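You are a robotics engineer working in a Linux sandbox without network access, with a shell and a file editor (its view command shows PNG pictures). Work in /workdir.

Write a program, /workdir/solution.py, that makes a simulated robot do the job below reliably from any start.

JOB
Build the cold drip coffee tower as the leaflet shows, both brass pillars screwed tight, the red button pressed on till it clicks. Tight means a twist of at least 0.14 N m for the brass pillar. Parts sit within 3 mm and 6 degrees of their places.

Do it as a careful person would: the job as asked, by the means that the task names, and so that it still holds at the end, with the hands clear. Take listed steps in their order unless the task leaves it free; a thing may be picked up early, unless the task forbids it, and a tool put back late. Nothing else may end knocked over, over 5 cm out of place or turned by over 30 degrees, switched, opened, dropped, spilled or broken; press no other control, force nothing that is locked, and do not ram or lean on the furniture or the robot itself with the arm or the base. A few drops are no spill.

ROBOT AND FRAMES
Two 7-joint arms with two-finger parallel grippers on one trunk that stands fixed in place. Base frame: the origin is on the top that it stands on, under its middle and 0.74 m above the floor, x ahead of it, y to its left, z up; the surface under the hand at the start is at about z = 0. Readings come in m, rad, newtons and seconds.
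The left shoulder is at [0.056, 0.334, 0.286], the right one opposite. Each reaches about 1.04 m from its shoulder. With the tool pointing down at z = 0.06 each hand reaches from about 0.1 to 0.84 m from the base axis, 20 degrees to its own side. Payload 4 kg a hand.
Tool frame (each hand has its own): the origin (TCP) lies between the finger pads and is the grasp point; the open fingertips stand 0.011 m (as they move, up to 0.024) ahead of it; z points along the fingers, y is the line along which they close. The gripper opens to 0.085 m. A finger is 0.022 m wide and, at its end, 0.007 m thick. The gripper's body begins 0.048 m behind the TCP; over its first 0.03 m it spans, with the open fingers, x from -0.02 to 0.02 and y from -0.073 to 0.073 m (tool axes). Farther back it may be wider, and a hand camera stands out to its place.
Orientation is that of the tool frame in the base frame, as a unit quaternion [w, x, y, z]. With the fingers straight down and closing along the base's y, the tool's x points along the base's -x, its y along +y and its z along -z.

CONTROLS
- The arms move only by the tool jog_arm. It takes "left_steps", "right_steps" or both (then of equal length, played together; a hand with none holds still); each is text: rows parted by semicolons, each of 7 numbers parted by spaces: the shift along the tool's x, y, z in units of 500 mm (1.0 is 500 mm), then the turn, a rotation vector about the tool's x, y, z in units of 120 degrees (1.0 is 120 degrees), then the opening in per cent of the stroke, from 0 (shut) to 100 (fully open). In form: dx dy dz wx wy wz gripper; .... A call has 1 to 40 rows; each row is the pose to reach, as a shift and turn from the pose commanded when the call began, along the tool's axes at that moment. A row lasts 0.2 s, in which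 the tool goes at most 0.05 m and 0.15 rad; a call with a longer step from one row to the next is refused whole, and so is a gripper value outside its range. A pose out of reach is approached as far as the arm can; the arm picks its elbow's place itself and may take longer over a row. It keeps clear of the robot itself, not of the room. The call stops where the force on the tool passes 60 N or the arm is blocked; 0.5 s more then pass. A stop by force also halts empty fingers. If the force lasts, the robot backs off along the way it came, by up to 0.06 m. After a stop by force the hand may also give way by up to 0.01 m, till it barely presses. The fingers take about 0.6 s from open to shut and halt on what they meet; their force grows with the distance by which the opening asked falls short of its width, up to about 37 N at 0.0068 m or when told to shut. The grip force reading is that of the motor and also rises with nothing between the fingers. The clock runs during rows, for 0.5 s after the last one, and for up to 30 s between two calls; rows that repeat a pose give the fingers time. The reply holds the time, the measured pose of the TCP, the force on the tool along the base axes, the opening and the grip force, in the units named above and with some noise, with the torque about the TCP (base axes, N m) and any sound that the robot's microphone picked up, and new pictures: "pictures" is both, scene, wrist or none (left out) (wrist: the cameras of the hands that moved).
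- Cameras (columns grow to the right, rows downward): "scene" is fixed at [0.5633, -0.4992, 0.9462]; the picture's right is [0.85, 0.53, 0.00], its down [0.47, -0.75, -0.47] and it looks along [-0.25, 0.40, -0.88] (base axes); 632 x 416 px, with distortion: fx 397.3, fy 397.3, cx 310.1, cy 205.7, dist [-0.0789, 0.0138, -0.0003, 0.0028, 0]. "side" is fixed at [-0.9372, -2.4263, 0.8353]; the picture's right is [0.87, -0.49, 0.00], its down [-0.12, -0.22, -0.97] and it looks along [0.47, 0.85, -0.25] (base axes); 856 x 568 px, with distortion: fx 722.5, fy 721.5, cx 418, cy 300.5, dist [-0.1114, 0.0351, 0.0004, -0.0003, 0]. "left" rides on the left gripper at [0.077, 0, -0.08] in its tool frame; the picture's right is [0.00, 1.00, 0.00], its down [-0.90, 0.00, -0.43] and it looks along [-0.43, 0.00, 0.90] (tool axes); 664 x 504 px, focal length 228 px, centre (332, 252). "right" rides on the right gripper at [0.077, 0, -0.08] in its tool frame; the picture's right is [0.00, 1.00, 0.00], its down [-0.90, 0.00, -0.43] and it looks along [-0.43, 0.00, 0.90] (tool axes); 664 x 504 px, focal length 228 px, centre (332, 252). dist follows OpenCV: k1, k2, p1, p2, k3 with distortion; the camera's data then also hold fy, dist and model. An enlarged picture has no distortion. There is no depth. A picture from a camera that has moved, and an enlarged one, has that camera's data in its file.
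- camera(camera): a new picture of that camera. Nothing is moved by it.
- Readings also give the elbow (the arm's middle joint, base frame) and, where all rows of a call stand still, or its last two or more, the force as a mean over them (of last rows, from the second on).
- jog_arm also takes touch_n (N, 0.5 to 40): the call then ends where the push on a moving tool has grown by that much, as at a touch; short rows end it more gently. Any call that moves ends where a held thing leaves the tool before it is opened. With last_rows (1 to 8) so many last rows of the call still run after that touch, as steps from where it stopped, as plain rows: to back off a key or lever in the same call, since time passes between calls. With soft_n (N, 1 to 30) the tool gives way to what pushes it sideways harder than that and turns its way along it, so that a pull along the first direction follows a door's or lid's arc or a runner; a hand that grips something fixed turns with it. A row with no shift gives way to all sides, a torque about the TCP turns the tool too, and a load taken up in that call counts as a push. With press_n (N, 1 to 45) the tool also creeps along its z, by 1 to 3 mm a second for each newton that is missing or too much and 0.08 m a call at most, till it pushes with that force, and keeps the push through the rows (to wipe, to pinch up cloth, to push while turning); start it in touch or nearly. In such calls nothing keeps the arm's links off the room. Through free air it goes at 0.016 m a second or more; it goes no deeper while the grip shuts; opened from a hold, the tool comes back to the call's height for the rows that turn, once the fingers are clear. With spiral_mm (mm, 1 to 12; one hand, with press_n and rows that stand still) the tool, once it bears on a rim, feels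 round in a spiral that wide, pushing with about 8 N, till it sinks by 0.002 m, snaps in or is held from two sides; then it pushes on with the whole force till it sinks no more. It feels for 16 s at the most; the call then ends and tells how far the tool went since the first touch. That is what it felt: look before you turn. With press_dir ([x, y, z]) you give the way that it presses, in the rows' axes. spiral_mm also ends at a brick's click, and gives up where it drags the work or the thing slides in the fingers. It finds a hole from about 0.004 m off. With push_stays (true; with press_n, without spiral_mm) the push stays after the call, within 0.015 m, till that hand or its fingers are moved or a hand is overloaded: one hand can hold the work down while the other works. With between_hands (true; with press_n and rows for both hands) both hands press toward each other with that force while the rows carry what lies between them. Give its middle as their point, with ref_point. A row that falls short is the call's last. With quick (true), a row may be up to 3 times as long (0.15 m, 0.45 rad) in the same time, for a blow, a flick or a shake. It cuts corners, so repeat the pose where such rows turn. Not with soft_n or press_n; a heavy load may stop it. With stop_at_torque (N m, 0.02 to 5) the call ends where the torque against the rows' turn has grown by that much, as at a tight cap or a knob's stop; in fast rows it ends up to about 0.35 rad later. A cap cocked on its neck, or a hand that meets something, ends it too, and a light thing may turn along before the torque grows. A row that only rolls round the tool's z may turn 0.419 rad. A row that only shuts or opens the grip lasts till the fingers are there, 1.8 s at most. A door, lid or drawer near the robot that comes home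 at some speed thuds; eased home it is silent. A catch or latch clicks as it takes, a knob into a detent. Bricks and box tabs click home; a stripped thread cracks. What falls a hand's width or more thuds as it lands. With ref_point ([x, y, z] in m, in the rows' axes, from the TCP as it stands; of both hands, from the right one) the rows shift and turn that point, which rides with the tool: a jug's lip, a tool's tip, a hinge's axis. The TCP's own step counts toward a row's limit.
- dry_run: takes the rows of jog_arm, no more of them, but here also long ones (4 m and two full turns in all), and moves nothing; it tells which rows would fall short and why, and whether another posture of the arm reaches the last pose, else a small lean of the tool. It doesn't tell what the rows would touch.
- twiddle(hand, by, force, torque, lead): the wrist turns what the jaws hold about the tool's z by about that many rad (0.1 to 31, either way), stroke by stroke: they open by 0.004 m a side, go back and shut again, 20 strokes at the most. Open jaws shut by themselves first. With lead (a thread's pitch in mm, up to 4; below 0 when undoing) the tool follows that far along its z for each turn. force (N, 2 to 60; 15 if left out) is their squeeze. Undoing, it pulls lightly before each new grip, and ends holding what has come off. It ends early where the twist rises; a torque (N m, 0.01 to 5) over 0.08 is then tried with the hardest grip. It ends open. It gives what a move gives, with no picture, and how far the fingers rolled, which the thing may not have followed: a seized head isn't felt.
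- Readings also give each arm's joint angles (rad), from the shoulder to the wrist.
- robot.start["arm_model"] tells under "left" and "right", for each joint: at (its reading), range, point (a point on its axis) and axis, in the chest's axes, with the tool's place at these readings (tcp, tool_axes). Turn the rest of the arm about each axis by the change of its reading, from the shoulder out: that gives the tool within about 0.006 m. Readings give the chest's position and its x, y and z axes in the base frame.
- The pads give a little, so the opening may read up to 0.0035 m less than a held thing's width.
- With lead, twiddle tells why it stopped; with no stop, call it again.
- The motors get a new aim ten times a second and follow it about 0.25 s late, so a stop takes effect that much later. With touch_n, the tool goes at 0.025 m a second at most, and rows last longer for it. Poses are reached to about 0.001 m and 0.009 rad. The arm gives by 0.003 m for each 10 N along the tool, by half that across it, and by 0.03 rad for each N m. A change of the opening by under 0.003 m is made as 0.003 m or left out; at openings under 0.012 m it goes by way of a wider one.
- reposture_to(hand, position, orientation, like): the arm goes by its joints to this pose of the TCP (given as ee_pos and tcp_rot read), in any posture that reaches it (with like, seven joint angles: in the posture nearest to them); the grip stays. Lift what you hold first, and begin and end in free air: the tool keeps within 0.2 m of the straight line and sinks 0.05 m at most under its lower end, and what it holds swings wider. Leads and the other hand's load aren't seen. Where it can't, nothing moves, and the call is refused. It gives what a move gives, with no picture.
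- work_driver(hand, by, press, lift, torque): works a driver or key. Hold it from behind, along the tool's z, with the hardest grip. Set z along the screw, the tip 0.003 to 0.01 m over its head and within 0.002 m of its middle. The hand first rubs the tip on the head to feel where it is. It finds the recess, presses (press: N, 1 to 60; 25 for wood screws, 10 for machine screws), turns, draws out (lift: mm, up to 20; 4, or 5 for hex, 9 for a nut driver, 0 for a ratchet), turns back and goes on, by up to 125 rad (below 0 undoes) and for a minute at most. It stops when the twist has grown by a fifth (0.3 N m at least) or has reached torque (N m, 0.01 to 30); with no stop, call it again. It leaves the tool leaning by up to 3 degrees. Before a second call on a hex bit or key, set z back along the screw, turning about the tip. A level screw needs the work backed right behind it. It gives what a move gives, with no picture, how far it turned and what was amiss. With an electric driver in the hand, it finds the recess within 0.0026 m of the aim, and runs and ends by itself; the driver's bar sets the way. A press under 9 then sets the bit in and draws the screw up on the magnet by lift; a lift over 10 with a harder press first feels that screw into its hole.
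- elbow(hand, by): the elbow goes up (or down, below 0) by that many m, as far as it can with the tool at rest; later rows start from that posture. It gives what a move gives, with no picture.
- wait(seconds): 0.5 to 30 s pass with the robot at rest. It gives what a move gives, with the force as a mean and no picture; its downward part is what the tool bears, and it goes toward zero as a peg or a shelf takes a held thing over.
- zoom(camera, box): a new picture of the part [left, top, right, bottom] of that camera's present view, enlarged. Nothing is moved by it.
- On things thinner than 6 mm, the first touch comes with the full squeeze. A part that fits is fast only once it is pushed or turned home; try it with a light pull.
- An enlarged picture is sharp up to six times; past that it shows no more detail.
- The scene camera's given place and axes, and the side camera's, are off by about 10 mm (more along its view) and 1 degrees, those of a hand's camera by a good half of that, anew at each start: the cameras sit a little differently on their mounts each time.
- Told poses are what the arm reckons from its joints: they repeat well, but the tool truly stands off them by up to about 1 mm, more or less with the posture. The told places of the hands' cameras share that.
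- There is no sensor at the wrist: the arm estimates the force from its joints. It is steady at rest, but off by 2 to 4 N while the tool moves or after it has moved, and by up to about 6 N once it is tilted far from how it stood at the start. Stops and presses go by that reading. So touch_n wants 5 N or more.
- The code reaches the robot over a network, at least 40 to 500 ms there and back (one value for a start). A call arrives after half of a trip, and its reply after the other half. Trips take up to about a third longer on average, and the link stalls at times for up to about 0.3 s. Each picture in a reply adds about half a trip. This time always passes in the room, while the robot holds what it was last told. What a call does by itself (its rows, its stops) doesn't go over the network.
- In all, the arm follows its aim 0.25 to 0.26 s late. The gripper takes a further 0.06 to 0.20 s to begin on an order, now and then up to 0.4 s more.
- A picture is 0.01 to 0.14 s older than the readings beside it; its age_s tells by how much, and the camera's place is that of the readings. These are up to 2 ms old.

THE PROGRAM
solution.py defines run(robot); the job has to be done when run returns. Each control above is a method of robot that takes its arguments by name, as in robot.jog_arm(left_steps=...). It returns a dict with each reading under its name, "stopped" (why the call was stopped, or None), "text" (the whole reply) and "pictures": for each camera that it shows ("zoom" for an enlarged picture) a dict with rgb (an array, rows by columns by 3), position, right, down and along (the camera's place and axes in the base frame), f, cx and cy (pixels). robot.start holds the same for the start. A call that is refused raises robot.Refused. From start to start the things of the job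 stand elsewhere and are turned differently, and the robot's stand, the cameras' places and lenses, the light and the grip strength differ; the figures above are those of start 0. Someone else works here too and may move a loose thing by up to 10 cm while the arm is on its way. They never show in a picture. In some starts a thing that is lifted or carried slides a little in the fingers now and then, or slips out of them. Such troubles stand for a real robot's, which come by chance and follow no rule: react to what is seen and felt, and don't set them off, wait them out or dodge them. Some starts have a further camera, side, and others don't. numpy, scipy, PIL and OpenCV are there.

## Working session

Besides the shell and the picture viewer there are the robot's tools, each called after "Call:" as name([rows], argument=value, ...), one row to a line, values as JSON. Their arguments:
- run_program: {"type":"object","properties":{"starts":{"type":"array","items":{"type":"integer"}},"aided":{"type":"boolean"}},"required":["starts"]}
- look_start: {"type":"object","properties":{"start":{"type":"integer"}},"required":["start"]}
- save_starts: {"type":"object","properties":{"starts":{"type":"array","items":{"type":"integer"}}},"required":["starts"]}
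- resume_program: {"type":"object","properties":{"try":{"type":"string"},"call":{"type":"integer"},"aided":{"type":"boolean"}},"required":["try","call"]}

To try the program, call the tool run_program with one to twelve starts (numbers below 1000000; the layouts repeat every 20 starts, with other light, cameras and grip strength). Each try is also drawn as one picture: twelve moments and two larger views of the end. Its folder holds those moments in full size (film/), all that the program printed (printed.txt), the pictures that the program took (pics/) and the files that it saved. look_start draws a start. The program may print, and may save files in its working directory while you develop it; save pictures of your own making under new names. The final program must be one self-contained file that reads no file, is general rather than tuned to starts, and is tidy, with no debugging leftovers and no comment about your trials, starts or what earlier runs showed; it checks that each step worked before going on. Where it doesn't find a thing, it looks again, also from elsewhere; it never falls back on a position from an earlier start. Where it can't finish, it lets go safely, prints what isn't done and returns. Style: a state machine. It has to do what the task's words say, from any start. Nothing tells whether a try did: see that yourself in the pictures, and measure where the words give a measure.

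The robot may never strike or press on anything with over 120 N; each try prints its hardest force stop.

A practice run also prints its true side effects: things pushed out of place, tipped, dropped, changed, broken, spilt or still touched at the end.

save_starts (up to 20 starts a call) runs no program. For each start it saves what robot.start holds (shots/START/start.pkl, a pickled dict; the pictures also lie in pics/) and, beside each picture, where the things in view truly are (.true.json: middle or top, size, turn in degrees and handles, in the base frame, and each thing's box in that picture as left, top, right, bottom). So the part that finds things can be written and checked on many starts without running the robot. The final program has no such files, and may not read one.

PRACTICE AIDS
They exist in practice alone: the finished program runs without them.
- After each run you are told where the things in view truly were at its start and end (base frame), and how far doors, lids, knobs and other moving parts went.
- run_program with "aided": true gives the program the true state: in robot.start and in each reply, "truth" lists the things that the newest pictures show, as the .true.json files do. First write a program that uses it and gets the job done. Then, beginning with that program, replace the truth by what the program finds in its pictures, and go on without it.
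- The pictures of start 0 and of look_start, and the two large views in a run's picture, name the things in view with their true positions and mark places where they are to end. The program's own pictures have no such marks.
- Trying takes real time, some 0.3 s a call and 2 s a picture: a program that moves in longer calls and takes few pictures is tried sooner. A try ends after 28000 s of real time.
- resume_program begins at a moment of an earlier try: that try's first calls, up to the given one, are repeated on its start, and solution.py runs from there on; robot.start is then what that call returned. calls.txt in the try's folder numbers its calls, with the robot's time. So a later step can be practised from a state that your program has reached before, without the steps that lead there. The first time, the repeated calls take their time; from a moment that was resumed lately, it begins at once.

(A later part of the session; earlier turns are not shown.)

```bash
cd /workdir && cat src/g_arm.py src/h_room.py src/i_steps.py src/j_scene.py
```

```text
# ---------------------------------------------------------------------- arms

ROW_SHIFT, ROW_TURN, ROWS_A_CALL = 0.045, 0.14, 40
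PICTURE = np.array([664.0, 504.0])
LINK_RADIUS = 0.055
TOUCH = 7.0
FELL_SHORT = "it fell short"
TRUNK = np.array([(0, 0, 0.03), (0.04, 0, 0.085), (-0.07, 0, 0.085)] + [(-0.03 * i, 0, 0.1 + 0.1 * i) for i in range(6)])


class Trouble(Exception):
    """Something did not go as it was meant to."""


class Slip(Trouble):
    """The held thing has left the fingers."""


def link_balls(joints):
    """Middles of balls along the upper arm and the forearm, for the joints' points of one or more postures."""
    shares = np.linspace(0, 1, 8)[:, None]
    return np.concatenate([joints[..., a, None, :] * (1 - shares) + joints[..., b, None, :] * shares
                           for a, b in ((1, 3), (3, 5))], axis=-2)


class Arm:
    """One arm with its hand and camera: what it reads, what it holds and how it is moved."""

    def __init__(self, robot, side):
        start = robot.start
        self.robot, self.side, self.outward = robot, side, EY if side == "left" else -EY
        self.chain = Chain(start["arm_model"][side], Pose(start["chest position"], np.transpose(start["chest axes"])))
        self.column = self.chain.shoulder * [1, 1, 0] + UP * np.linspace(0, self.chain.shoulder[2], 8)[:, None]
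        self.other, self.load, self.mount, self.gain, self.heard = None, None, Pose(), 1.0, ""
        self.take_in(start)
        self.aim, self.asked = self.pose, FULL_OPENING

    def take_in(self, reply):
        reading = {key[len(self.side) + 1:]: value for key, value in reply.items() if key.startswith(self.side)}
        w, x, y, z = reading["tcp_rot"]
        self.pose = Pose(reading["ee_pos"], Rotation.from_quat([x, y, z, w]).as_matrix())
        self.posture, self.opening = np.array(reading["joint angles"]), reading["grip_width"]
        self.heard += reply.get("heard", "")

    @property
    def held(self):
        """The load, where it is in the room."""
        return self.load.at(self.pose * self.load.pose)

    @property
    def holding(self):
        """Whether something keeps the fingers from closing as far as they were asked to."""
        return self.opening > self.asked + 0.8 * MM

    @property
    def joints(self):
        return self.chain.forward(self.posture[None])[0][0]

    def line(self, start, end, step=ROW_SHIFT, posture=None):
        """Poses along a straight move; from a given posture, the hand turns the way that its wrist has room."""
        swings = [shortest_turn(-UP, pose.axis) for pose in (start, end)]
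        first, last = (Pose(R=swing.T @ pose.R @ POINTING_DOWN).yaw for swing, pose in zip(swings, (start, end)))
        swing, change, spin = turn_vector(swings[0]), np.subtract(*map(turn_vector, swings[::-1])), wrap(last - first)
        if posture is not None:
            a, b = (pose.p - self.chain.hand * pose.axis - self.chain.shoulder for pose in (start, end))
            sense = -self.outward[1]
            wrist = posture[6] + sense * (spin - np.arctan2(b[1], b[0]) + np.arctan2(a[1], a[0]))
            spin += sense * (wrap(wrist) - wrist)
        count = int(max(norm(end.p - start.p) / step, (norm(change) + abs(spin)) / ROW_TURN)) + 1
        return [Pose(start.p + share * (end.p - start.p), turn(swing + share * change) @ tool_axes(first + share * spin))
                for share in np.arange(1, count + 1) / count]

    def jog(self, poses, opening=None, **options):
        """Goes through the poses, a row each. Returns why the robot stopped before their end, if it did."""
        self.asked = self.asked if opening is None else float(np.clip(opening, 0, FULL_OPENING))
        for i in range(0, len(poses), ROWS_A_CALL):
            start, part = self.aim, poses[i:i + ROWS_A_CALL]
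            rows = [(*start.local(pose.p) / 0.5, *turn_vector(start.R.T @ pose.R) / np.radians(120),
                     100 * self.asked / FULL_OPENING) for pose in part]
            steps = ";".join(" ".join(f"{number:.6f}" for number in row) for row in rows)
            stop = self.command(self.robot.jog_arm, **{f"{self.side}_steps": steps}, **options)
            if stop and "row's line" in stop:
                self.aim = min(part, key=lambda pose: norm(pose.p - self.pose.p))
                along = unit(part[-1].p - start.p)
                self.aim = self.aim.moved(along * (along @ (self.pose.p - self.aim.p)))
            if stop or "press_n" in options:
                return stop
            off, turned = self.pose.p - part[-1].p, turn_vector(self.pose.R @ part[-1].R.T)
            if norm(off) > 0.008 or norm(turned) > 0.06:
                return FELL_SHORT
            trust = min(0.3 + 2 * norm(part[-1].p - start.p), 0.7)
            self.aim = part[-1].turned(trust * turned).moved(trust * off)
        return None

    def command(self, control, **arguments):
        """Calls one of the robot's controls and goes on from where that leaves the hand."""
        reply = control(**arguments)
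        self.take_in(reply)
        self.aim = self.pose
        if self.load and ("left the tool" in (reply["stopped"] or "") or not self.holding):
            raise Slip(f"the {self.load.kind} slipped out of the fingers")
        return reply["stopped"]

    def travel(self, poses, opening=None, **options):
        """Goes through the poses in free air."""
        stop = self.jog(poses, opening, **options)
        if stop == FELL_SHORT and norm(self.pose.p - poses[-1].p) < 0.025:
            stop = self.jog(self.line(self.aim, poses[-1], 0.015), **options)
        if stop:
            raise Trouble(f"the {self.side} arm stopped: {stop}")

    def go(self, goal, opening=None, step=ROW_SHIFT, **options):
        self.travel(self.line(self.aim, goal, step), opening, **options)

    def settle(self, goal, step=0.02, **options):
        """Goes to a pose nearby, and again while the arm misses it by more than its usual play."""
        for _ in range(4):
            self.go(goal, step=step, **options)
            if norm((goal.p - self.pose.p)[:2]) < 0.8 * MM and norm(turn_vector(self.pose.R.T @ goal.R)) < 0.009:
                break

    def lower(self, height, step=0.002, touch=TOUCH):
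        """Goes straight down until the TCP is at a height. Tells whether the hand met something before."""
        return bool(self.jog(self.line(self.aim, self.aim.lifted(height - self.aim.p[2]), step), touch_n=touch))

    def grip(self, opening):
        self.jog([self.aim], opening)

    def blocks(self):
        """Convex blocks that cover the arm, without its hand."""
        ball = 0.9 * LINK_RADIUS * unit(np.array(list(np.ndindex(3, 3, 3))) - 1.0)
        return [middle + ball for middle in (*self.column, *link_balls(self.joints))]

    def calibrate_camera(self):
        """Learns where the camera sits and how it renders colours. The hand has to be open."""
        pictures = [self.picture(), self.picture(PICTURE * [0.5, 0.75], 2)]
        self.mount, _ = calibrate([View(picture, opening=self.opening) for picture in pictures])
        self.gain = white_balance(View(pictures[0], self.mount, self.opening))

    def picture(self, middle=PICTURE / 2, times=1):
        if times <= 1:
            return self.robot.camera(camera=self.side)["pictures"][self.side]
        half = PICTURE / 2 / times
        middle = np.clip(middle, half, PICTURE - half)
        box = [float(edge) for edge in (*(middle - half), *(middle + half))]
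        return self.robot.zoom(camera=self.side, box=box)["pictures"]["zoom"]

    def look(self, point=None, radius=None, load=True):
        """A new view: the whole one, or an enlarged one of a ball round a point. With load, that counts as in the way."""
        if point is None:
            picture = self.picture()
        else:
            seen = (self.pose * HAND_CAMERA * self.mount).local(point)
            depth = max(seen[2], 0.03)
            picture = self.picture(PICTURE / 2 + 228 * seen[:2] / depth, min(6, 1.1 * depth ** 2 / norm(seen) / radius))
        other_hand = self.other.pose.apply(box_corners(*hand_boxes(self.other.opening)))
        trunk = TRUNK[:, None] + box_corners(np.zeros((1, 3)), np.full((1, 3), 0.045))
        view = View(picture, self.mount, self.opening, self.gain, [*self.blocks(), *self.other.blocks(), *other_hand, *trunk])
        return view.masked(self.held) if load and self.load else view


# ------------------------------------------------------------------ planning

TRAVEL_HEIGHT = 0.13
TRAVEL_GAP = 0.015
SLIDE = 0.025
JOINT_MARGIN = 0.04
HUBS = (0.38, 0.2), (0.45, 0.0), (0.47, 0.33)


class Way(NamedTuple):
    """Rows that the arm can follow, with the pose and the posture in which they leave it."""
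    rows: list
    pose: Pose
    posture: np.ndarray


def backward(pose):
    """The shift along the fingers that takes the hand one unit higher."""
    return pose.axis / min(pose.axis[2], -0.5)


class Room:
    """All that one arm has to keep clear of, and the ways between it."""

    def __init__(self, arm, things, walls, alone=False):
        self.arm, self.things, self.walls = arm, things, walls
        other = arm.other
        hand = other.pose.apply([(0, -0.035, -0.01), (0, 0.035, -0.01), (0, -0.04, -0.06), (0, 0.04, -0.06),
                                 (0.06, 0, -0.11), (0.03, 0, -0.16), (0, 0, -0.11), (0, 0, -0.21), (0, 0, -0.26)])
        self.balls = np.concatenate([TRUNK, other.column, *([] if alone else [link_balls(other.joints), hand])])
        solid = [thing.pose.apply(thing.shape.points) for thing in things if thing.kind != "mat"]
        balls = np.concatenate([self.balls, arm.column])
        self.points = np.concatenate([balls, *solid])
        self.radii = LINK_RADIUS * (np.arange(len(self.points)) < len(balls))
        self.tree, self.ball_tree = cKDTree(np.concatenate([[(0, 0, -1)], *solid])), cKDTree(self.balls)
        self._departures = {}

    def gap(self, pose, opening, load=None, floor=-1.0):
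        """How far the hand at a pose keeps from all above the floor, but for the table and the mats.

        A load counts too, with the room that it would take if it slid down in the fingers.
        """
        middles, halves = hand_boxes(opening)
        points = pose.local(self.points)
        near = np.all(np.abs(points - (0.025, 0, -0.14)) < (0.11, 0.12, 0.25) + self.radii[:, None], axis=1)
        near &= self.points[:, 2] + self.radii > floor
        beyond = np.abs(points[near].T[:, None] - middles.T[:, :, None]) - halves.T[:, :, None]
        gaps = (np.sqrt(np.sum(np.maximum(beyond, 0) ** 2, axis=0)) + np.minimum(beyond.max(axis=0), 0)).min(axis=0)
        gap = (gaps - self.radii[near]).min(initial=0.03)
        for slide in (0, SLIDE) if load else ():
            points = (pose * load.pose).lifted(-slide).local(self.points) - load.shape.middle
            gap = min(gap, (np.maximum(load.shape.outside(points), np.abs(points[:, 2]) - load.shape.middle[2])
                            - self.radii).min())
        return min(gap, (self.walls - hand_corners(pose, opening)[:, :2]).min())

    def headroom(self, pose, opening):
        """How far the hand at a pose keeps above the table and the mats."""
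        corners = hand_corners(pose, opening)
        return (corners[:, 2] - support_height(self.things, corners, "hand")).min()

    def links_free(self, postures):
        """Whether the arm's links keep clear of all, for each of the postures."""
        links = link_balls(self.arm.chain.forward(postures)[0])[:, 2:]
        gaps = [self.tree.query(links, distance_upper_bound=0.1)[0], (self.walls - links[..., :2]).min(axis=2),
                links[..., 2], self.ball_tree.query(links)[0] - LINK_RADIUS]
        return np.min(gaps, axis=(0, 2)) > LINK_RADIUS + 0.025

    def raise_elbow(self):
        """Brings the elbow, which drifts as the arm works, back up as far as there is room."""
        arm = self.arm
        postures = arm.chain.rising(arm.posture)
        free = self.links_free(postures)
        heights = arm.chain.forward(postures)[0][np.cumsum(~free & (np.cumsum(free) > 0)) == 0, 3, 2]
        if heights[-1] > heights[0] + 0.012:
            arm.command(arm.robot.elbow, hand=arm.side, by=float(heights[-1] - heights[0]))

    def reaches(self, pose):
        postures = self.arm.chain.postures(pose)
        return len(postures) and self.links_free(postures).any()

    def extend(self, way, end, opening=None, least=TRAVEL_GAP):
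        """The way, led on straight to a pose; None unless the arm has room for that.

        With an opening, the hand too has to keep the least gap, or the one that it sets out with.
        """
        if way is None or norm(end.p - way.pose.p) + norm(end.R - way.pose.R).sum() < 1e-6:
            return way
        chain, leg = self.arm.chain, self.arm.line(way.pose, end, 0.04, way.posture)
        postures = chain.follow(way.posture, leg)
        if postures is None or chain.margin(postures).min() < min(JOINT_MARGIN, chain.margin(way.posture) - 0.005):
            return None
        if not self.links_free(postures)[2 * (not way.rows):].all():
            return None
        if opening is not None:
            least = min(least, self.least_gap(way.pose, opening))
            if any(self.gap(pose, opening, self.arm.load) <= least for pose in leg):
                return None
        return Way([*way.rows, *way.rows[-1:], *leg], end, postures[-1])

    def least_gap(self, pose, opening):
        """The gap to keep near a pose: the usual one, or what the pose itself leaves."""
        return min(TRAVEL_GAP, self.gap(pose, opening, self.arm.load) - MM)

    def travel_height(self, pose):
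        """The height at which the hand, turned as at a pose, and its load pass over all loose things."""
        load = self.arm.load
        return TRAVEL_HEIGHT + max(0.025, pose.p[2] - load.at(pose * load.pose).bottom if load else 0)

    def departures(self, opening, detour):
        """The ways up from where the hand is, the lowest first; with a detour, they lead on to an open place."""
        if (opening, detour) not in self._departures:
            arm, start = self.arm, self.arm.aim
            here, low = Way([], start, arm.posture), self.travel_height(start)
            if detour:
                hubs = [Pose(x * EX + y * arm.outward + UP * z, start.R) for z in (low + 0.04, low + 0.16) for x, y in HUBS]
                firsts = [*self.departures(opening, False), here]
                ways = [next(filter(None, (self.extend(way, hub, opening) for way in firsts)), None) for hub in hubs]
            else:
                rises = dict.fromkeys(max(0, height - start.p[2]) for height in (*np.arange(low, 0.46, 0.05), low - 0.025))
                ways = [self.extend(here, start.lifted(rise), opening)
                        or self.extend(here, start.moved(backward(start) * rise), opening) for rise in rises]
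            self._departures[opening, detour] = [way for way in ways if way and self.gap(way.pose, opening, arm.load) > MM]
        return self._departures[opening, detour]

    def route(self, goals):
        """The first of the goals to which a way is free, by its number, and the rows that lead there; or None.

        A goal is a pose, the hand's opening on the way, and the poses to which the arm has to go on from there.
        """
        goals = [(i, *goal) for i, goal in enumerate(goals)]
        for first, detour in itertools.product(range(0, len(goals), 6), (False, True)):
            for i, goal, opening, onward in goals[first:first + 6]:
                least = self.least_gap(goal, opening)
                for way in self.departures(opening, detour):
                    if detour:
                        way = self.extend(way, Pose(way.pose.p, goal.R), opening)
                    height = way and max(way.pose.p[2] * (not detour or way.pose.p[2] > 0.25), self.travel_height(goal))
                    for pose in (goal.lifted(max(0, height - goal.p[2])), goal) if way else ():
                        way = self.extend(way, pose, opening, least)
                    if functools.reduce(self.extend, onward, way):
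                        return i, way.rows or [goal]
        return None


# ------------------------------------------------------------ leaflet's steps

class Grip(NamedTuple):
    """Where a part is taken, in mm: the heights between which the fingers hold it, and its width there.
    They are asked to close by the squeeze more."""
    tips: float
    top: float
    width: float
    squeeze: float = 8


GRIPS = {
    "coaster": Grip(3.5, 9, 58), "carafe": Grip(16, 36, 56), "collar": Grip(6, 14, 46, 5), "deck": Grip(-2, 8, 60),
    "pillar": Grip(30, 66, 18), "chamber": Grip(22, 52, 42), "filter": Grip(35, 43, 12), "spreader": Grip(6, 13, 46),
    "finial": Grip(3, 14, 18), "seat": Grip(28, 39, 19.6), "rod": Grip(40, 83, 5.2), "stand": Grip(40, 83, 5.2),
    "tank": Grip(18, 46, 58), "lid": Grip(12, 20, 19.6), "button": Grip(4, 14, 16),
}


class Mate(NamedTuple):
    """The spot that takes a part: on what an earlier step built, where on that (mm) and how far round it to look."""
    step: str
    x: float
    z: float
    radius: float

    @property
    def focus(self):
        return np.array([self.x, 0, self.z]) * MM, self.radius * MM


class Step(NamedTuple):
    """A part and its mates. In mm: how far below them it ends, over how much of that way it is guided,
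    and how far short of its place it stands after a light push. A gate is a mate that it passes on its way."""
    name: str
    kind: str
    mates: tuple
    depth: float
    guided: float
    short: float = 0
    gate: Mate = None


STUDS = Mate("base", -SPAN, 121, 24), Mate("base", SPAN, 121, 24)
PINS = Mate("first pillar", 0, 87, 24), Mate("second pillar", 0, 87, 24)
CHAMBER_RIM = Mate("chamber", 0, 52, 26)
ROD_TIP = Mate("rod", 0, 85, 14)
STEPS = (
    Step("coaster", "coaster", (Mate("base", 0, 20.3, 38),), 2.3, 2.3),
    Step("carafe", "carafe", (Mate("coaster", 0, 9, 32),), 2.8, 2.8),
    Step("collar", "collar", (Mate("carafe", 0, 56, 26),), 6.8, 6.8),
    Step("lower deck", "deck", STUDS, 21, 21),
    Step("first pillar", "pillar", STUDS[:1], 13, 13, 4.5),
    Step("second pillar", "pillar", STUDS[1:], 13, 13, 4.5),
    Step("chamber", "chamber", (Mate("lower deck", 0, 8, 45),), 14, 14),
    Step("filter", "filter", (CHAMBER_RIM,), 48, 48),
    Step("spreader", "spreader", (CHAMBER_RIM,), 6, 6),
    Step("upper deck", "deck", PINS, 20.2, 20.2),
    Step("first finial", "finial", PINS[:1], 12.2, 12.2),
    Step("second finial", "finial", PINS[1:], 12.2, 12.2),
    Step("seat", "seat", (Mate("upper deck", 0, 8, 45),), 22.2, 22.2),
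    Step("rod", "rod", (Mate("seat", 0, 40, 18),), 28.5, 28.5),
    Step("tank", "tank", (Mate("seat", 0, 40, 32),), 13.8, 13.8),
    Step("lid", "lid", (Mate("tank", 0, 46, 33),), 7, 7, gate=ROD_TIP),
    Step("button", "button", (ROD_TIP,), 9, 9, 4.5),
)
LID_BORE = 6 * MM


# ----------------------------------------------------------------- the table

SURE, LIKELY = 0.4, 0.25
SEARCH_ORDER = ("leaflet mat mat base deck deck coaster tank collar chamber spreader seat pillar pillar filter "
                "finial finial button lid stand carafe ring").split()


class Scene:
    """What is known of the table: the things that stay, the loose parts and the tower as far as it is built."""

    def __init__(self):
        self.fixed, self.loose, self.tower, self.lost_at = [], [], {}, None
        self.low, self.high = np.array([-0.06, -0.6]), np.array([0.66, 0.62])

    def things(self, *without):
        return [thing for thing in (*self.fixed, *self.loose, *self.tower.values()) if thing not in without]

    def room(self, arm, *without, alone=False):
        """The room that an arm has; alone, the other arm is thought away."""
        return Room(arm, self.things(*without), self.high + 0.01, alone)

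    def off_support(self, thing):
        """Whether a thing rests on something other than what its kind usually has under it."""
        return abs(support_height(self.fixed, thing.middle[None], thing.kind)[0] - thing.bottom) > 3.5 * MM

    def rest(self, thing):
        """Puts a thing that was measured a little off the table, a mat or its bars onto them."""
        if thing.pose.tilt < 0.04:
            thing.pose = upright(thing.pose.p, thing.pose.yaw)
        for kind in (thing.kind, "any"):
            off = support_height(self.fixed, thing.middle[None], kind)[0] - thing.bottom
            if abs(off) < 3.5 * MM and thing.kind in GRIPS:
                thing.pose = thing.pose.lifted(off)

    def add(self, thing):
        self.rest(thing)
        for socket in [other for other in self.fixed if other.kind == "socket"]:
            if thing.kind == "rod" and thing.pose.tilt < 0.3 and norm(thing.pose.p - socket.pose.p) < 0.025:
                self.fixed.remove(socket)
                thing = Thing("stand", socket.pose)
        if thing.kind == "base":
            self.tower["base"] = thing
        else:
            (self.loose if thing.kind in GRIPS else self.fixed).append(thing)

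    def parts(self, kind):
        """The loose parts of a kind; the stand is the rod in its socket."""
        return [thing for thing in self.loose if kind == ("rod" if thing.kind == "stand" else thing.kind)]

    def take(self, thing):
        """Takes a part off the table and returns it."""
        self.loose.remove(thing)
        if thing.kind != "stand":
            return thing
        self.fixed.append(Thing("socket", thing.pose))
        return Thing("rod", thing.pose)

    def relocate(self, thing, pose):
        """Notes a loose thing's new pose, turned about its axis as little as its shape allows."""
        if thing.shape.round:
            pose = Pose(pose.p, shortest_turn(thing.pose.axis, pose.axis) @ thing.pose.R)
        else:
            pose = pose * upright((0, 0, 0), np.pi * (pose.R[:, 0] @ thing.pose.R[:, 0] < 0))
        thing.pose = pose
        self.rest(thing)

    def around(self, place, radius):
        """The corners of the piece of table round a place."""
        return np.maximum(place[:2] - radius, self.low), np.minimum(place[:2] + radius, self.high)

    @property
    def boards(self):
        return [thing for thing in self.tower.values() if not thing.shape.round]

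    @property
    def platform(self):
        return self.boards[-1]

    @property
    def top(self):
        return max(thing.top for thing in self.tower.values())

    def move_tower(self, thing, pose):
        """Takes the whole tower along with one of its parts, which was seen at a new pose."""
        change = pose * thing.pose.inverse()
        for part in self.tower.values():
            part.pose = change * part.pose

    def spots(self, step):
        """Where the step's mates are."""
        return [self.tower[mate.step].pose.apply(mate.focus[0]) for mate in step.mates]

    def seated(self, step, spots):
        """The pose in which the step's part ends."""
        yaw = np.arctan2(*(spots[-1] - spots[0])[1::-1])
        return upright(np.mean(spots, axis=0) - UP * step.depth * MM, yaw)
```

```bash
cd /workdir && cat src/k_plans.py src/l_lookout.py
```

```text
# --------------------------------------------------------- choosing the grips

LEANS = np.radians([0, -8, 8, -17, 17, -32, 32, 45, -55, -72, -90])
LET_GO = 0.012
FIRST_LIFT = 0.04


class Plan(NamedTuple):
    """How a part is to be taken: the hand's pose in the part's frame, and its opening on the way there."""
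    hold: Pose
    opening: float


def hold_on(kind, spin, lean):
    """The tool's pose in the frame of a part that it grips, spun about the part's axis and leaning from it."""
    grip, axes = GRIPS[kind], tool_axes(spin, lean)
    past = np.interp(abs(lean), [0.8, np.pi / 2], [0, 6 * MM])
    tips = np.array([np.clip(lean / 0.5, -1, 1) * 7 * MM, 0, finger_reach(grip.width * MM) - past])
    return Pose(UP * (grip.tips + 4.5 * abs(np.sin(lean))) * MM - axes @ tips, axes)


def bites(kind, hold):
    """Whether enough of the part lies between the pads."""
    grip = GRIPS[kind]
    line = hold.local(UP * np.arange(max(grip.tips, 0) + 0.5, grip.top)[:, None] * MM)
    between = np.abs(line / MM - (0, 0, finger_reach(grip.width * MM) / MM - 18.5)) < (11.5, 2, 18.5)
    return between.all(axis=1).sum() >= min(10, 0.55 * len(line))


def spins_of(part):
    """The turns about a part's axis that make no difference to it."""
    if not part.shape.round:
        return 0, np.pi
    return np.arctan2(part.pose.R[2, 1], part.pose.R[2, 0]) + np.radians(np.arange(0, 360, 10))


def drawn_back(pose, height):
    """The pose, drawn back along its fingers until their tips are at a height."""
    return pose.moved(backward(pose) * max(0, height + 0.025 - pose.p[2]))


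def lookout_over(part, hold):
    """The pose from which the hand sees a part, and then goes straight to it."""
    return drawn_back(part.pose * hold, max(TRAVEL_HEIGHT, part.top + 0.03))


def turning(arm, goal):
    """What it costs the arm to turn its hand to a pose: the turn itself, and nearness to the wrist's limit."""
    reach = goal.p - arm.chain.hand * goal.axis - arm.chain.shoulder
    yaw = Pose(R=shortest_turn(goal.axis, -UP) @ goal.R @ POINTING_DOWN).yaw
    wrist = wrap(yaw - np.arctan2(reach[1], reach[0]) - np.pi) * -arm.outward[1]
    return 0.4 * abs(wrist - arm.posture[6]) + 3 * max(0, abs(wrist) - 2.1)


def best_first(costed, count=24):
    return [each for _, each in sorted(costed, key=lambda pair: pair[0])[:count]]


def grips(room, part, lean):
    """The ways to take the part that leave the hand room, the best first."""
    arm, width, plans = room.arm, GRIPS[part.kind].width * MM, []
    floor = part.bottom + 3 * MM if part.bottom > 0.017 and part.pose.tilt > 0.3 else 0
    for spin in spins_of(part):
        grasp = part.pose * hold_on(part.kind, spin, lean)
        lift = max(0, MM - room.headroom(grasp, width), floor - finger_tips(grasp, width))
        grasp = grasp.lifted(lift)
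        hold = part.pose.inverse() * grasp
        if grasp.axis[2] > -0.5 or not bites(part.kind, hold) or not room.reaches(grasp):
            continue
        for slack in (0.024, 0.012):
            opening = min(width + slack, FULL_OPENING)
            way = [grasp, *arm.line(grasp, lookout_over(part, hold), 0.025)]
            gap = min(*(room.gap(grasp.lifted(up), width) for up in (0, FIRST_LIFT / 2, FIRST_LIFT)),
                      *(room.gap(pose, opening) for pose in way))
            if gap > 0.002 and room.headroom(grasp, opening) > 0:
                cost = turning(arm, grasp) + (0.024 - slack) * 150 + 300 * (lift - min(gap, 0.015))
                plans.append((cost, Plan(hold, opening)))
    return best_first(plans)


def placings(room, load, place, floor=0.0):
    """The poses of the hand, with a load at a place, that leave it room, the best first.

    The hand goes no lower than the floor.
    """
    arm, width, found = room.arm, GRIPS[load.kind].width * MM, []
    for spin in spins_of(load.at(upright(place.p))):
        hand = place.turned(UP * spin) * load.pose.inverse()
        low = hand.lifted(max(0, floor - finger_tips(hand, width)))
        if room.headroom(low, width) < 0.5 * MM or not room.reaches(low):
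            continue
        gap = min(room.gap(low.lifted(up), opening, floor=hand_corners(low, width)[:, 2].min() + 2 * MM)
                  for up in (0, 0.015, 0.03, 0.06) for opening in (width, width + LET_GO))
        if gap > 0.002:
            found.append((turning(arm, hand) - 400 * min(gap, 0.012), hand))
    return best_first(found)


def free_places(scene, arm, part):
    """Level places far from other things, within the arm's reach and best within both arms', to put a part on."""
    places = ground_grid((0.14, scene.low[1] + 0.1), scene.high - 0.08, 0.02).reshape(-1, 3)
    things = scene.things(part)
    solid = np.concatenate([thing.pose.apply(thing.shape.points)[:, :2] for thing in things if thing.kind != "mat"])
    room = cKDTree(solid).query(places[:, :2])[0] - part.shape.size
    for mat in (thing for thing in things if thing.kind == "mat"):
        room[np.abs(mat.shape.outside(mat.pose.local(places))) < part.shape.size + 0.01] = 0
    handy = [np.abs(norm((places - each.chain.shoulder)[:, :2]) - 0.47) < 0.16 for each in (arm, arm.other)]
    places[:, 2] = support_height(things, places, "part")
    cost = norm(places - part.middle) - 8 * np.minimum(room, 0.08) - 0.5 * handy[1]
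    usable = (room > 0.03) & handy[0]
    return best_first(zip(cost[usable], places[usable]), 8)


# ------------------------------------------------------------------- looking

SURVEY_POSES = {"right": ((0.40, -0.08, -20), (0.47, -0.33, -45), (0.27, -0.42, -110), (0.20, -0.13, -70)),
                "left": ((0.38, 0.14, 15), (0.47, 0.33, 45), (0.19, 0.18, 70))}
SURVEY_CHANGES = (0, 0, 0), (0.05, 0.06, 35), (-0.03, -0.05, -30)
PARKING = (0.45, 0.36), (0.36, 0.42), (0.45, 0.22), (0.17, 0.62)
MOVED_AT_MOST = 0.13


def camera_at(place, yaw, lean):
    """The pose of the tool that has its camera at a place."""
    axes = tool_axes(yaw, lean)
    return Pose(place - axes @ HAND_CAMERA.p, axes)


class Lookout:
    """Takes the pictures, and keeps the scene true to them."""

    def __init__(self, arms, scene):
        self.arms, self.scene = arms, scene
        self.changes = itertools.cycle(SURVEY_CHANGES)

    # ................................................... placing the cameras

    def bring(self, arm, goal, gap=TRAVEL_GAP):
        """Brings an empty hand to a pose, if there is a free way."""
        room = self.scene.room(arm)
        if norm(goal.p - arm.aim.p) > 0.04 or norm(goal.R - arm.aim.R).sum() > 0.3:
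            found = room.gap(goal, FULL_OPENING) > gap and room.reaches(goal) and room.route([(goal, FULL_OPENING, ())])
            if not found:
                return False
            arm.travel(found[1], FULL_OPENING)
        room.raise_elbow()
        return True

    def park(self, arm, spot=None):
        """Puts an idle hand high up on its own side, if need be as far as can be from a spot."""
        places = [x * EX + y * arm.outward + 0.42 * UP for x, y in PARKING]
        if spot is not None:
            places.sort(key=lambda place: -norm((np.linspace(arm.chain.shoulder, place, 6)[2:] - spot)[:, :2]).min())
        return any(self.bring(arm, camera_at(place, arm.outward[1] * yaw, 0)) for place in places for yaw in (0.8, -0.8))

    def watch(self, arm, spot):
        """Puts an idle hand aside, where its camera sees a spot of the tower."""
        posts = self.scene.tower["base"].pose.yaw
        bearings = arm.outward[1] * np.radians([90, 75, 105, 60])
        return any(self.bring(arm, camera_at(spot * [1, 1, 0] + 0.33 * heading(bearing) + UP * max(0.23, spot[2] + 0.1),
                                             bearing + np.pi, np.radians(22)), 0.025)
                   for bearing in sorted(bearings, key=lambda bearing: abs(np.sin(bearing - posts)) < 0.35))

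    def overview(self):
        """Views of the whole table from above, each time from other places."""
        views, change = [], np.array(next(self.changes))
        for arm in self.arms:
            if self.scene.things():
                self.park(arm.other)
            for x, y, yaw in SURVEY_POSES[arm.side] + change * [1, arm.outward[1], arm.outward[1]]:
                place = np.array([x, y, 0.4])
                if self.bring(arm, camera_at(place, np.radians(yaw), np.radians(-8)), 0):
                    views += [arm.look(), arm.look(place * [1, 1, 0], 0.2)]
        return views

    def look_closer(self, thing):
        """An enlarged view of a thing from above, by a free hand."""
        arms = sorted(self.arms, key=lambda arm: norm(arm.chain.shoulder - thing.middle))
        for arm in (arm for arm in arms if not arm.load):
            seen = (arm.pose * HAND_CAMERA).local(thing.middle)
            in_view = seen[2] < 0.3 and abs(seen[0]) < 0.6 * seen[2] and -0.9 * seen[2] < seen[1] < 0.1 * seen[2]
            if in_view or self.hover(arm, thing.middle, (0, 45, -45, 90, -90, 135, -135, 180)):
                return [arm.look(thing.middle, thing.shape.size + 0.015)]
        return []

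    def hover(self, arm, spot, turns):
        """Puts an empty hand's camera over a spot, after the first of the turns (degrees) that leaves it room."""
        yaw = Pose(R=arm.pose.R @ POINTING_DOWN).yaw
        return any(self.bring(arm, camera_at(spot + UP * height - 0.05 * heading(way), way, 0))
                   for height in (0.26, 0.34) for way in yaw + np.radians(turns))

    # ............................................................ loose parts

    def survey(self):
        """Finds what stands on the table and isn't known yet. Returns the kinds that are still missing."""
        scene, views, missing = self.scene, self.overview(), list(SEARCH_ORDER)
        if not scene.things():
            scene.low, scene.high = table_bounds(views)
        for thing in scene.things():
            missing.remove(thing.kind)
        for kind in tuple(missing):
            thing = self.seek(kind, views, scene.low, scene.high, scene.things())
            if thing:
                scene.add(thing)
                missing.remove(kind)
        return missing

    def seek(self, kind, views, low, high, others, **how):
        """Finds a thing between two corners of the table; where the views leave doubt, it looks closer."""
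        for _ in range(3):
            thing, sure = Search(kind, views, others, **how).best(low, high)
            if sure >= SURE:
                return thing
            if sure < 0.15 or kind in ("leaflet", "mat"):
                return None
            closer = self.look_closer(thing)
            thing, sure = Search(kind, closer, others, **how).near(thing) if closer else (thing, sure)
            if sure >= 0.32:
                return thing
            others = [*others, thing]
        return None

    def recheck(self, arm, part):
        """Looks whether a part and its neighbours are in their places. Tells whether one of them has moved."""
        scene, whole, changed = self.scene, arm.look(), False
        closer = [arm.look(part.middle, part.shape.size + 0.015)]
        fallen = part.pose.tilt > 0.5 or scene.off_support(part)
        seen, sure = Search(part.kind, closer, scene.things(part), fallen, fallen and part.bottom).near(part)
        missing = [part] if sure < LIKELY else []
        if not missing:
            changed = norm(seen.middle - part.middle) > 0.008 or angle_between(seen.pose.axis, part.pose.axis) > 0.1
            scene.relocate(part, seen.pose)
        missing += [thing for thing in (*scene.loose, scene.platform) if thing is not part
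                    and norm(thing.middle - part.middle) < 0.22 and is_gone(thing, whole, scene.things(thing))]
        for thing in missing:
            if thing is scene.platform:
                changed |= self.track_tower(arm)
                continue
            seen = self.seek(thing.kind, [whole], *scene.around(thing.middle, MOVED_AT_MOST), scene.things(thing))
            if seen:
                changed |= thing is part or norm(seen.middle - thing.middle) > 0.008
                scene.relocate(thing, seen.pose)
            elif thing is part:
                scene.loose.remove(part)
                scene.lost_at = part.middle
                raise Trouble("it is no longer where it was")
        return changed

    def measure_part(self, arm, part):
        """Measures a loose part from just before the fingers."""
        views, others = [arm.look(part.middle, part.shape.size + 0.005)], self.scene.things(part)
        leeway = leeway_of([0.002, 0.002, 0.0007], 0.02 * (part.pose.tilt > 0.01), 0.02 * (not part.shape.round))
        seen = fit(part, views, leeway, others)
        if evidence(seen, views, others) < LIKELY:
            raise Trouble("it is not under the hand")
        part.pose = seen.pose

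    def find_anew(self, kind):
        """Looks for a lost part: round the place where it was lost, on the tower's boards, then all over the table."""
        scene, place = self.scene, self.scene.lost_at
        scene.lost_at = None
        if place is not None:
            below = Thing("deck", upright(place * [1, 1, 0]))
            self.look_closer(below)
            views = [arm.look(*zoom) for arm in self.arms for zoom in ((), (below.middle, 0.12))]
            areas = [(*scene.around(place, 0.16), None)]
            areas += [(*scene.around(board.middle, 0.08), board.pose.p[2] + 2 * board.shape.bodies[0].half[2])
                      for board in scene.boards if norm((board.middle - place)[:2]) < 0.15]
            for low, high, level in areas:
                thing = self.seek(kind, views, low, high, scene.things(), fallen=True, level=level)
                if thing:
                    return thing
        views = self.overview()
        if kind == "rod" and not any(thing.kind == "socket" for thing in scene.fixed):
            kind = "stand"
        return self.seek(kind, views, scene.low, scene.high, scene.things(), fallen=True)

    # .............................................................. the tower

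    def track_tower(self, arm):
        """Brings the tower's known place up to date. Tells whether it has moved much."""
        scene, platform = self.scene, self.scene.platform
        others = scene.things(platform)
        views = [arm.look(platform.middle, 0.1)]
        seen = fit(platform, views, leeway_of([0.003, 0.003, 0.001], 0, 0.04), others)
        if evidence(seen, views, others) > 0.15:
            scene.move_tower(platform, seen.pose)
            return False
        search = Search(platform.kind, [each.look() for each in self.arms], [*scene.fixed, *scene.loose],
                        level=platform.pose.p[2])
        seen, sure = search.best(*scene.around(platform.middle, MOVED_AT_MOST))
        if sure < LIKELY:
            raise Trouble("the tower is not to be seen")
        scene.move_tower(platform, seen.pose.turned(UP * np.pi * (seen.pose.R[:, 0] @ platform.pose.R[:, 0] < 0)))
        return True

    def measure_mate(self, arm, mate):
        """Where the mate's spot is, from close by."""
        thing = self.scene.tower[mate.step]
        point, radius = mate.focus
        views, spread = [arm.look(thing.pose.apply(point), radius + 0.005)], 0.003 if thing.kind == "rod" else 0.001
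        seen = fit(thing, views, leeway_of([spread, spread, 0.0007]), self.scene.things(thing), mate.focus)
        return seen.pose.apply(point)

    def side_view(self, arm, thing):
        """The other hand's view of a thing over the tower, shifted to agree with this hand's measure of the tower."""
        platform = self.scene.platform
        view = arm.other.look((thing.middle + platform.middle) / 2, norm(thing.middle - platform.middle) / 2 + 0.06)
        seen = fit(platform, [view.masked(thing)], leeway_of(0.002), self.scene.things(platform))
        return view.shifted(platform.pose.p - seen.pose.p)

    def measure_load(self, arm, from_side=False):
        """Sees whether the part has slid in the fingers; with the other hand's view, also just how it sits there."""
        held, others, found = arm.held, self.scene.things(), []
        views = [arm.look(held.middle - 0.008 * UP, held.shape.size + 0.016, load=False)]
        views += [self.side_view(arm, held)] if from_side else []
        closing = unit(arm.pose.R[:, 1] * [1, 1, 0])
        axes = np.column_stack([np.cross(closing, UP), closing, UP])
        lever = held.middle - held.pose.apply(UP * (GRIPS[held.kind].tips + 4) * MM)
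        for slide in (0, 0.004, 0.011, 0.019):
            loose = slide or from_side
            leeway = leeway_of(np.array([0.7 if loose else 0.4, 0.4, 2.2 if loose else 0.6]) * MM,
                               [0.006, 0.06 if slide else 0.02], 0.005 * (not held.shape.round), axes, lever)
            seen = fit(held.at(held.pose.lifted(-slide)), views, leeway, others)
            found.append((0.06 * bool(slide) - evidence(seen, views, others), (seen, loose)))
        seen, changed = best_first(found)[0]
        if changed:
            arm.load = held.at(arm.pose.inverse() * seen.pose)

    def inspect(self, arm, part, widely):
        """The part as both hands see it at its place on the tower, or widely round that, and how surely."""
        views, others = [arm.look(part.middle, part.shape.size + 0.012), self.side_view(arm, part)], self.scene.things()
        spin = 0.02 * (not part.shape.round)
        found = [fit(part, views, leeway_of([0.0015, 0.0015, 0.003], 0.04, spin), others)]
        found += [fit(part.at(part.pose.lifted(up)), views, leeway_of(0.004, 0.12, 3 * spin), others)
                  for up in (0.003, 0.01, 0.02) if widely]
        return max(((seen, evidence(seen, views, others)) for seen in found), key=lambda each: each[1])


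def is_gone(thing, view, others):
    """Whether the view shows the thing's place plainly, without the thing."""
    skin = thing.pose.apply(thing.shape.skin(thing.pose.local(view.camera.p)))
    if len(skin) == 0 or in_sight(view, skin, others).mean() < 0.8:
        return False
    return evidence(fit(thing, [view], leeway_of([0.002, 0.002, 0.001]), others), [view], others) < 0.15
```

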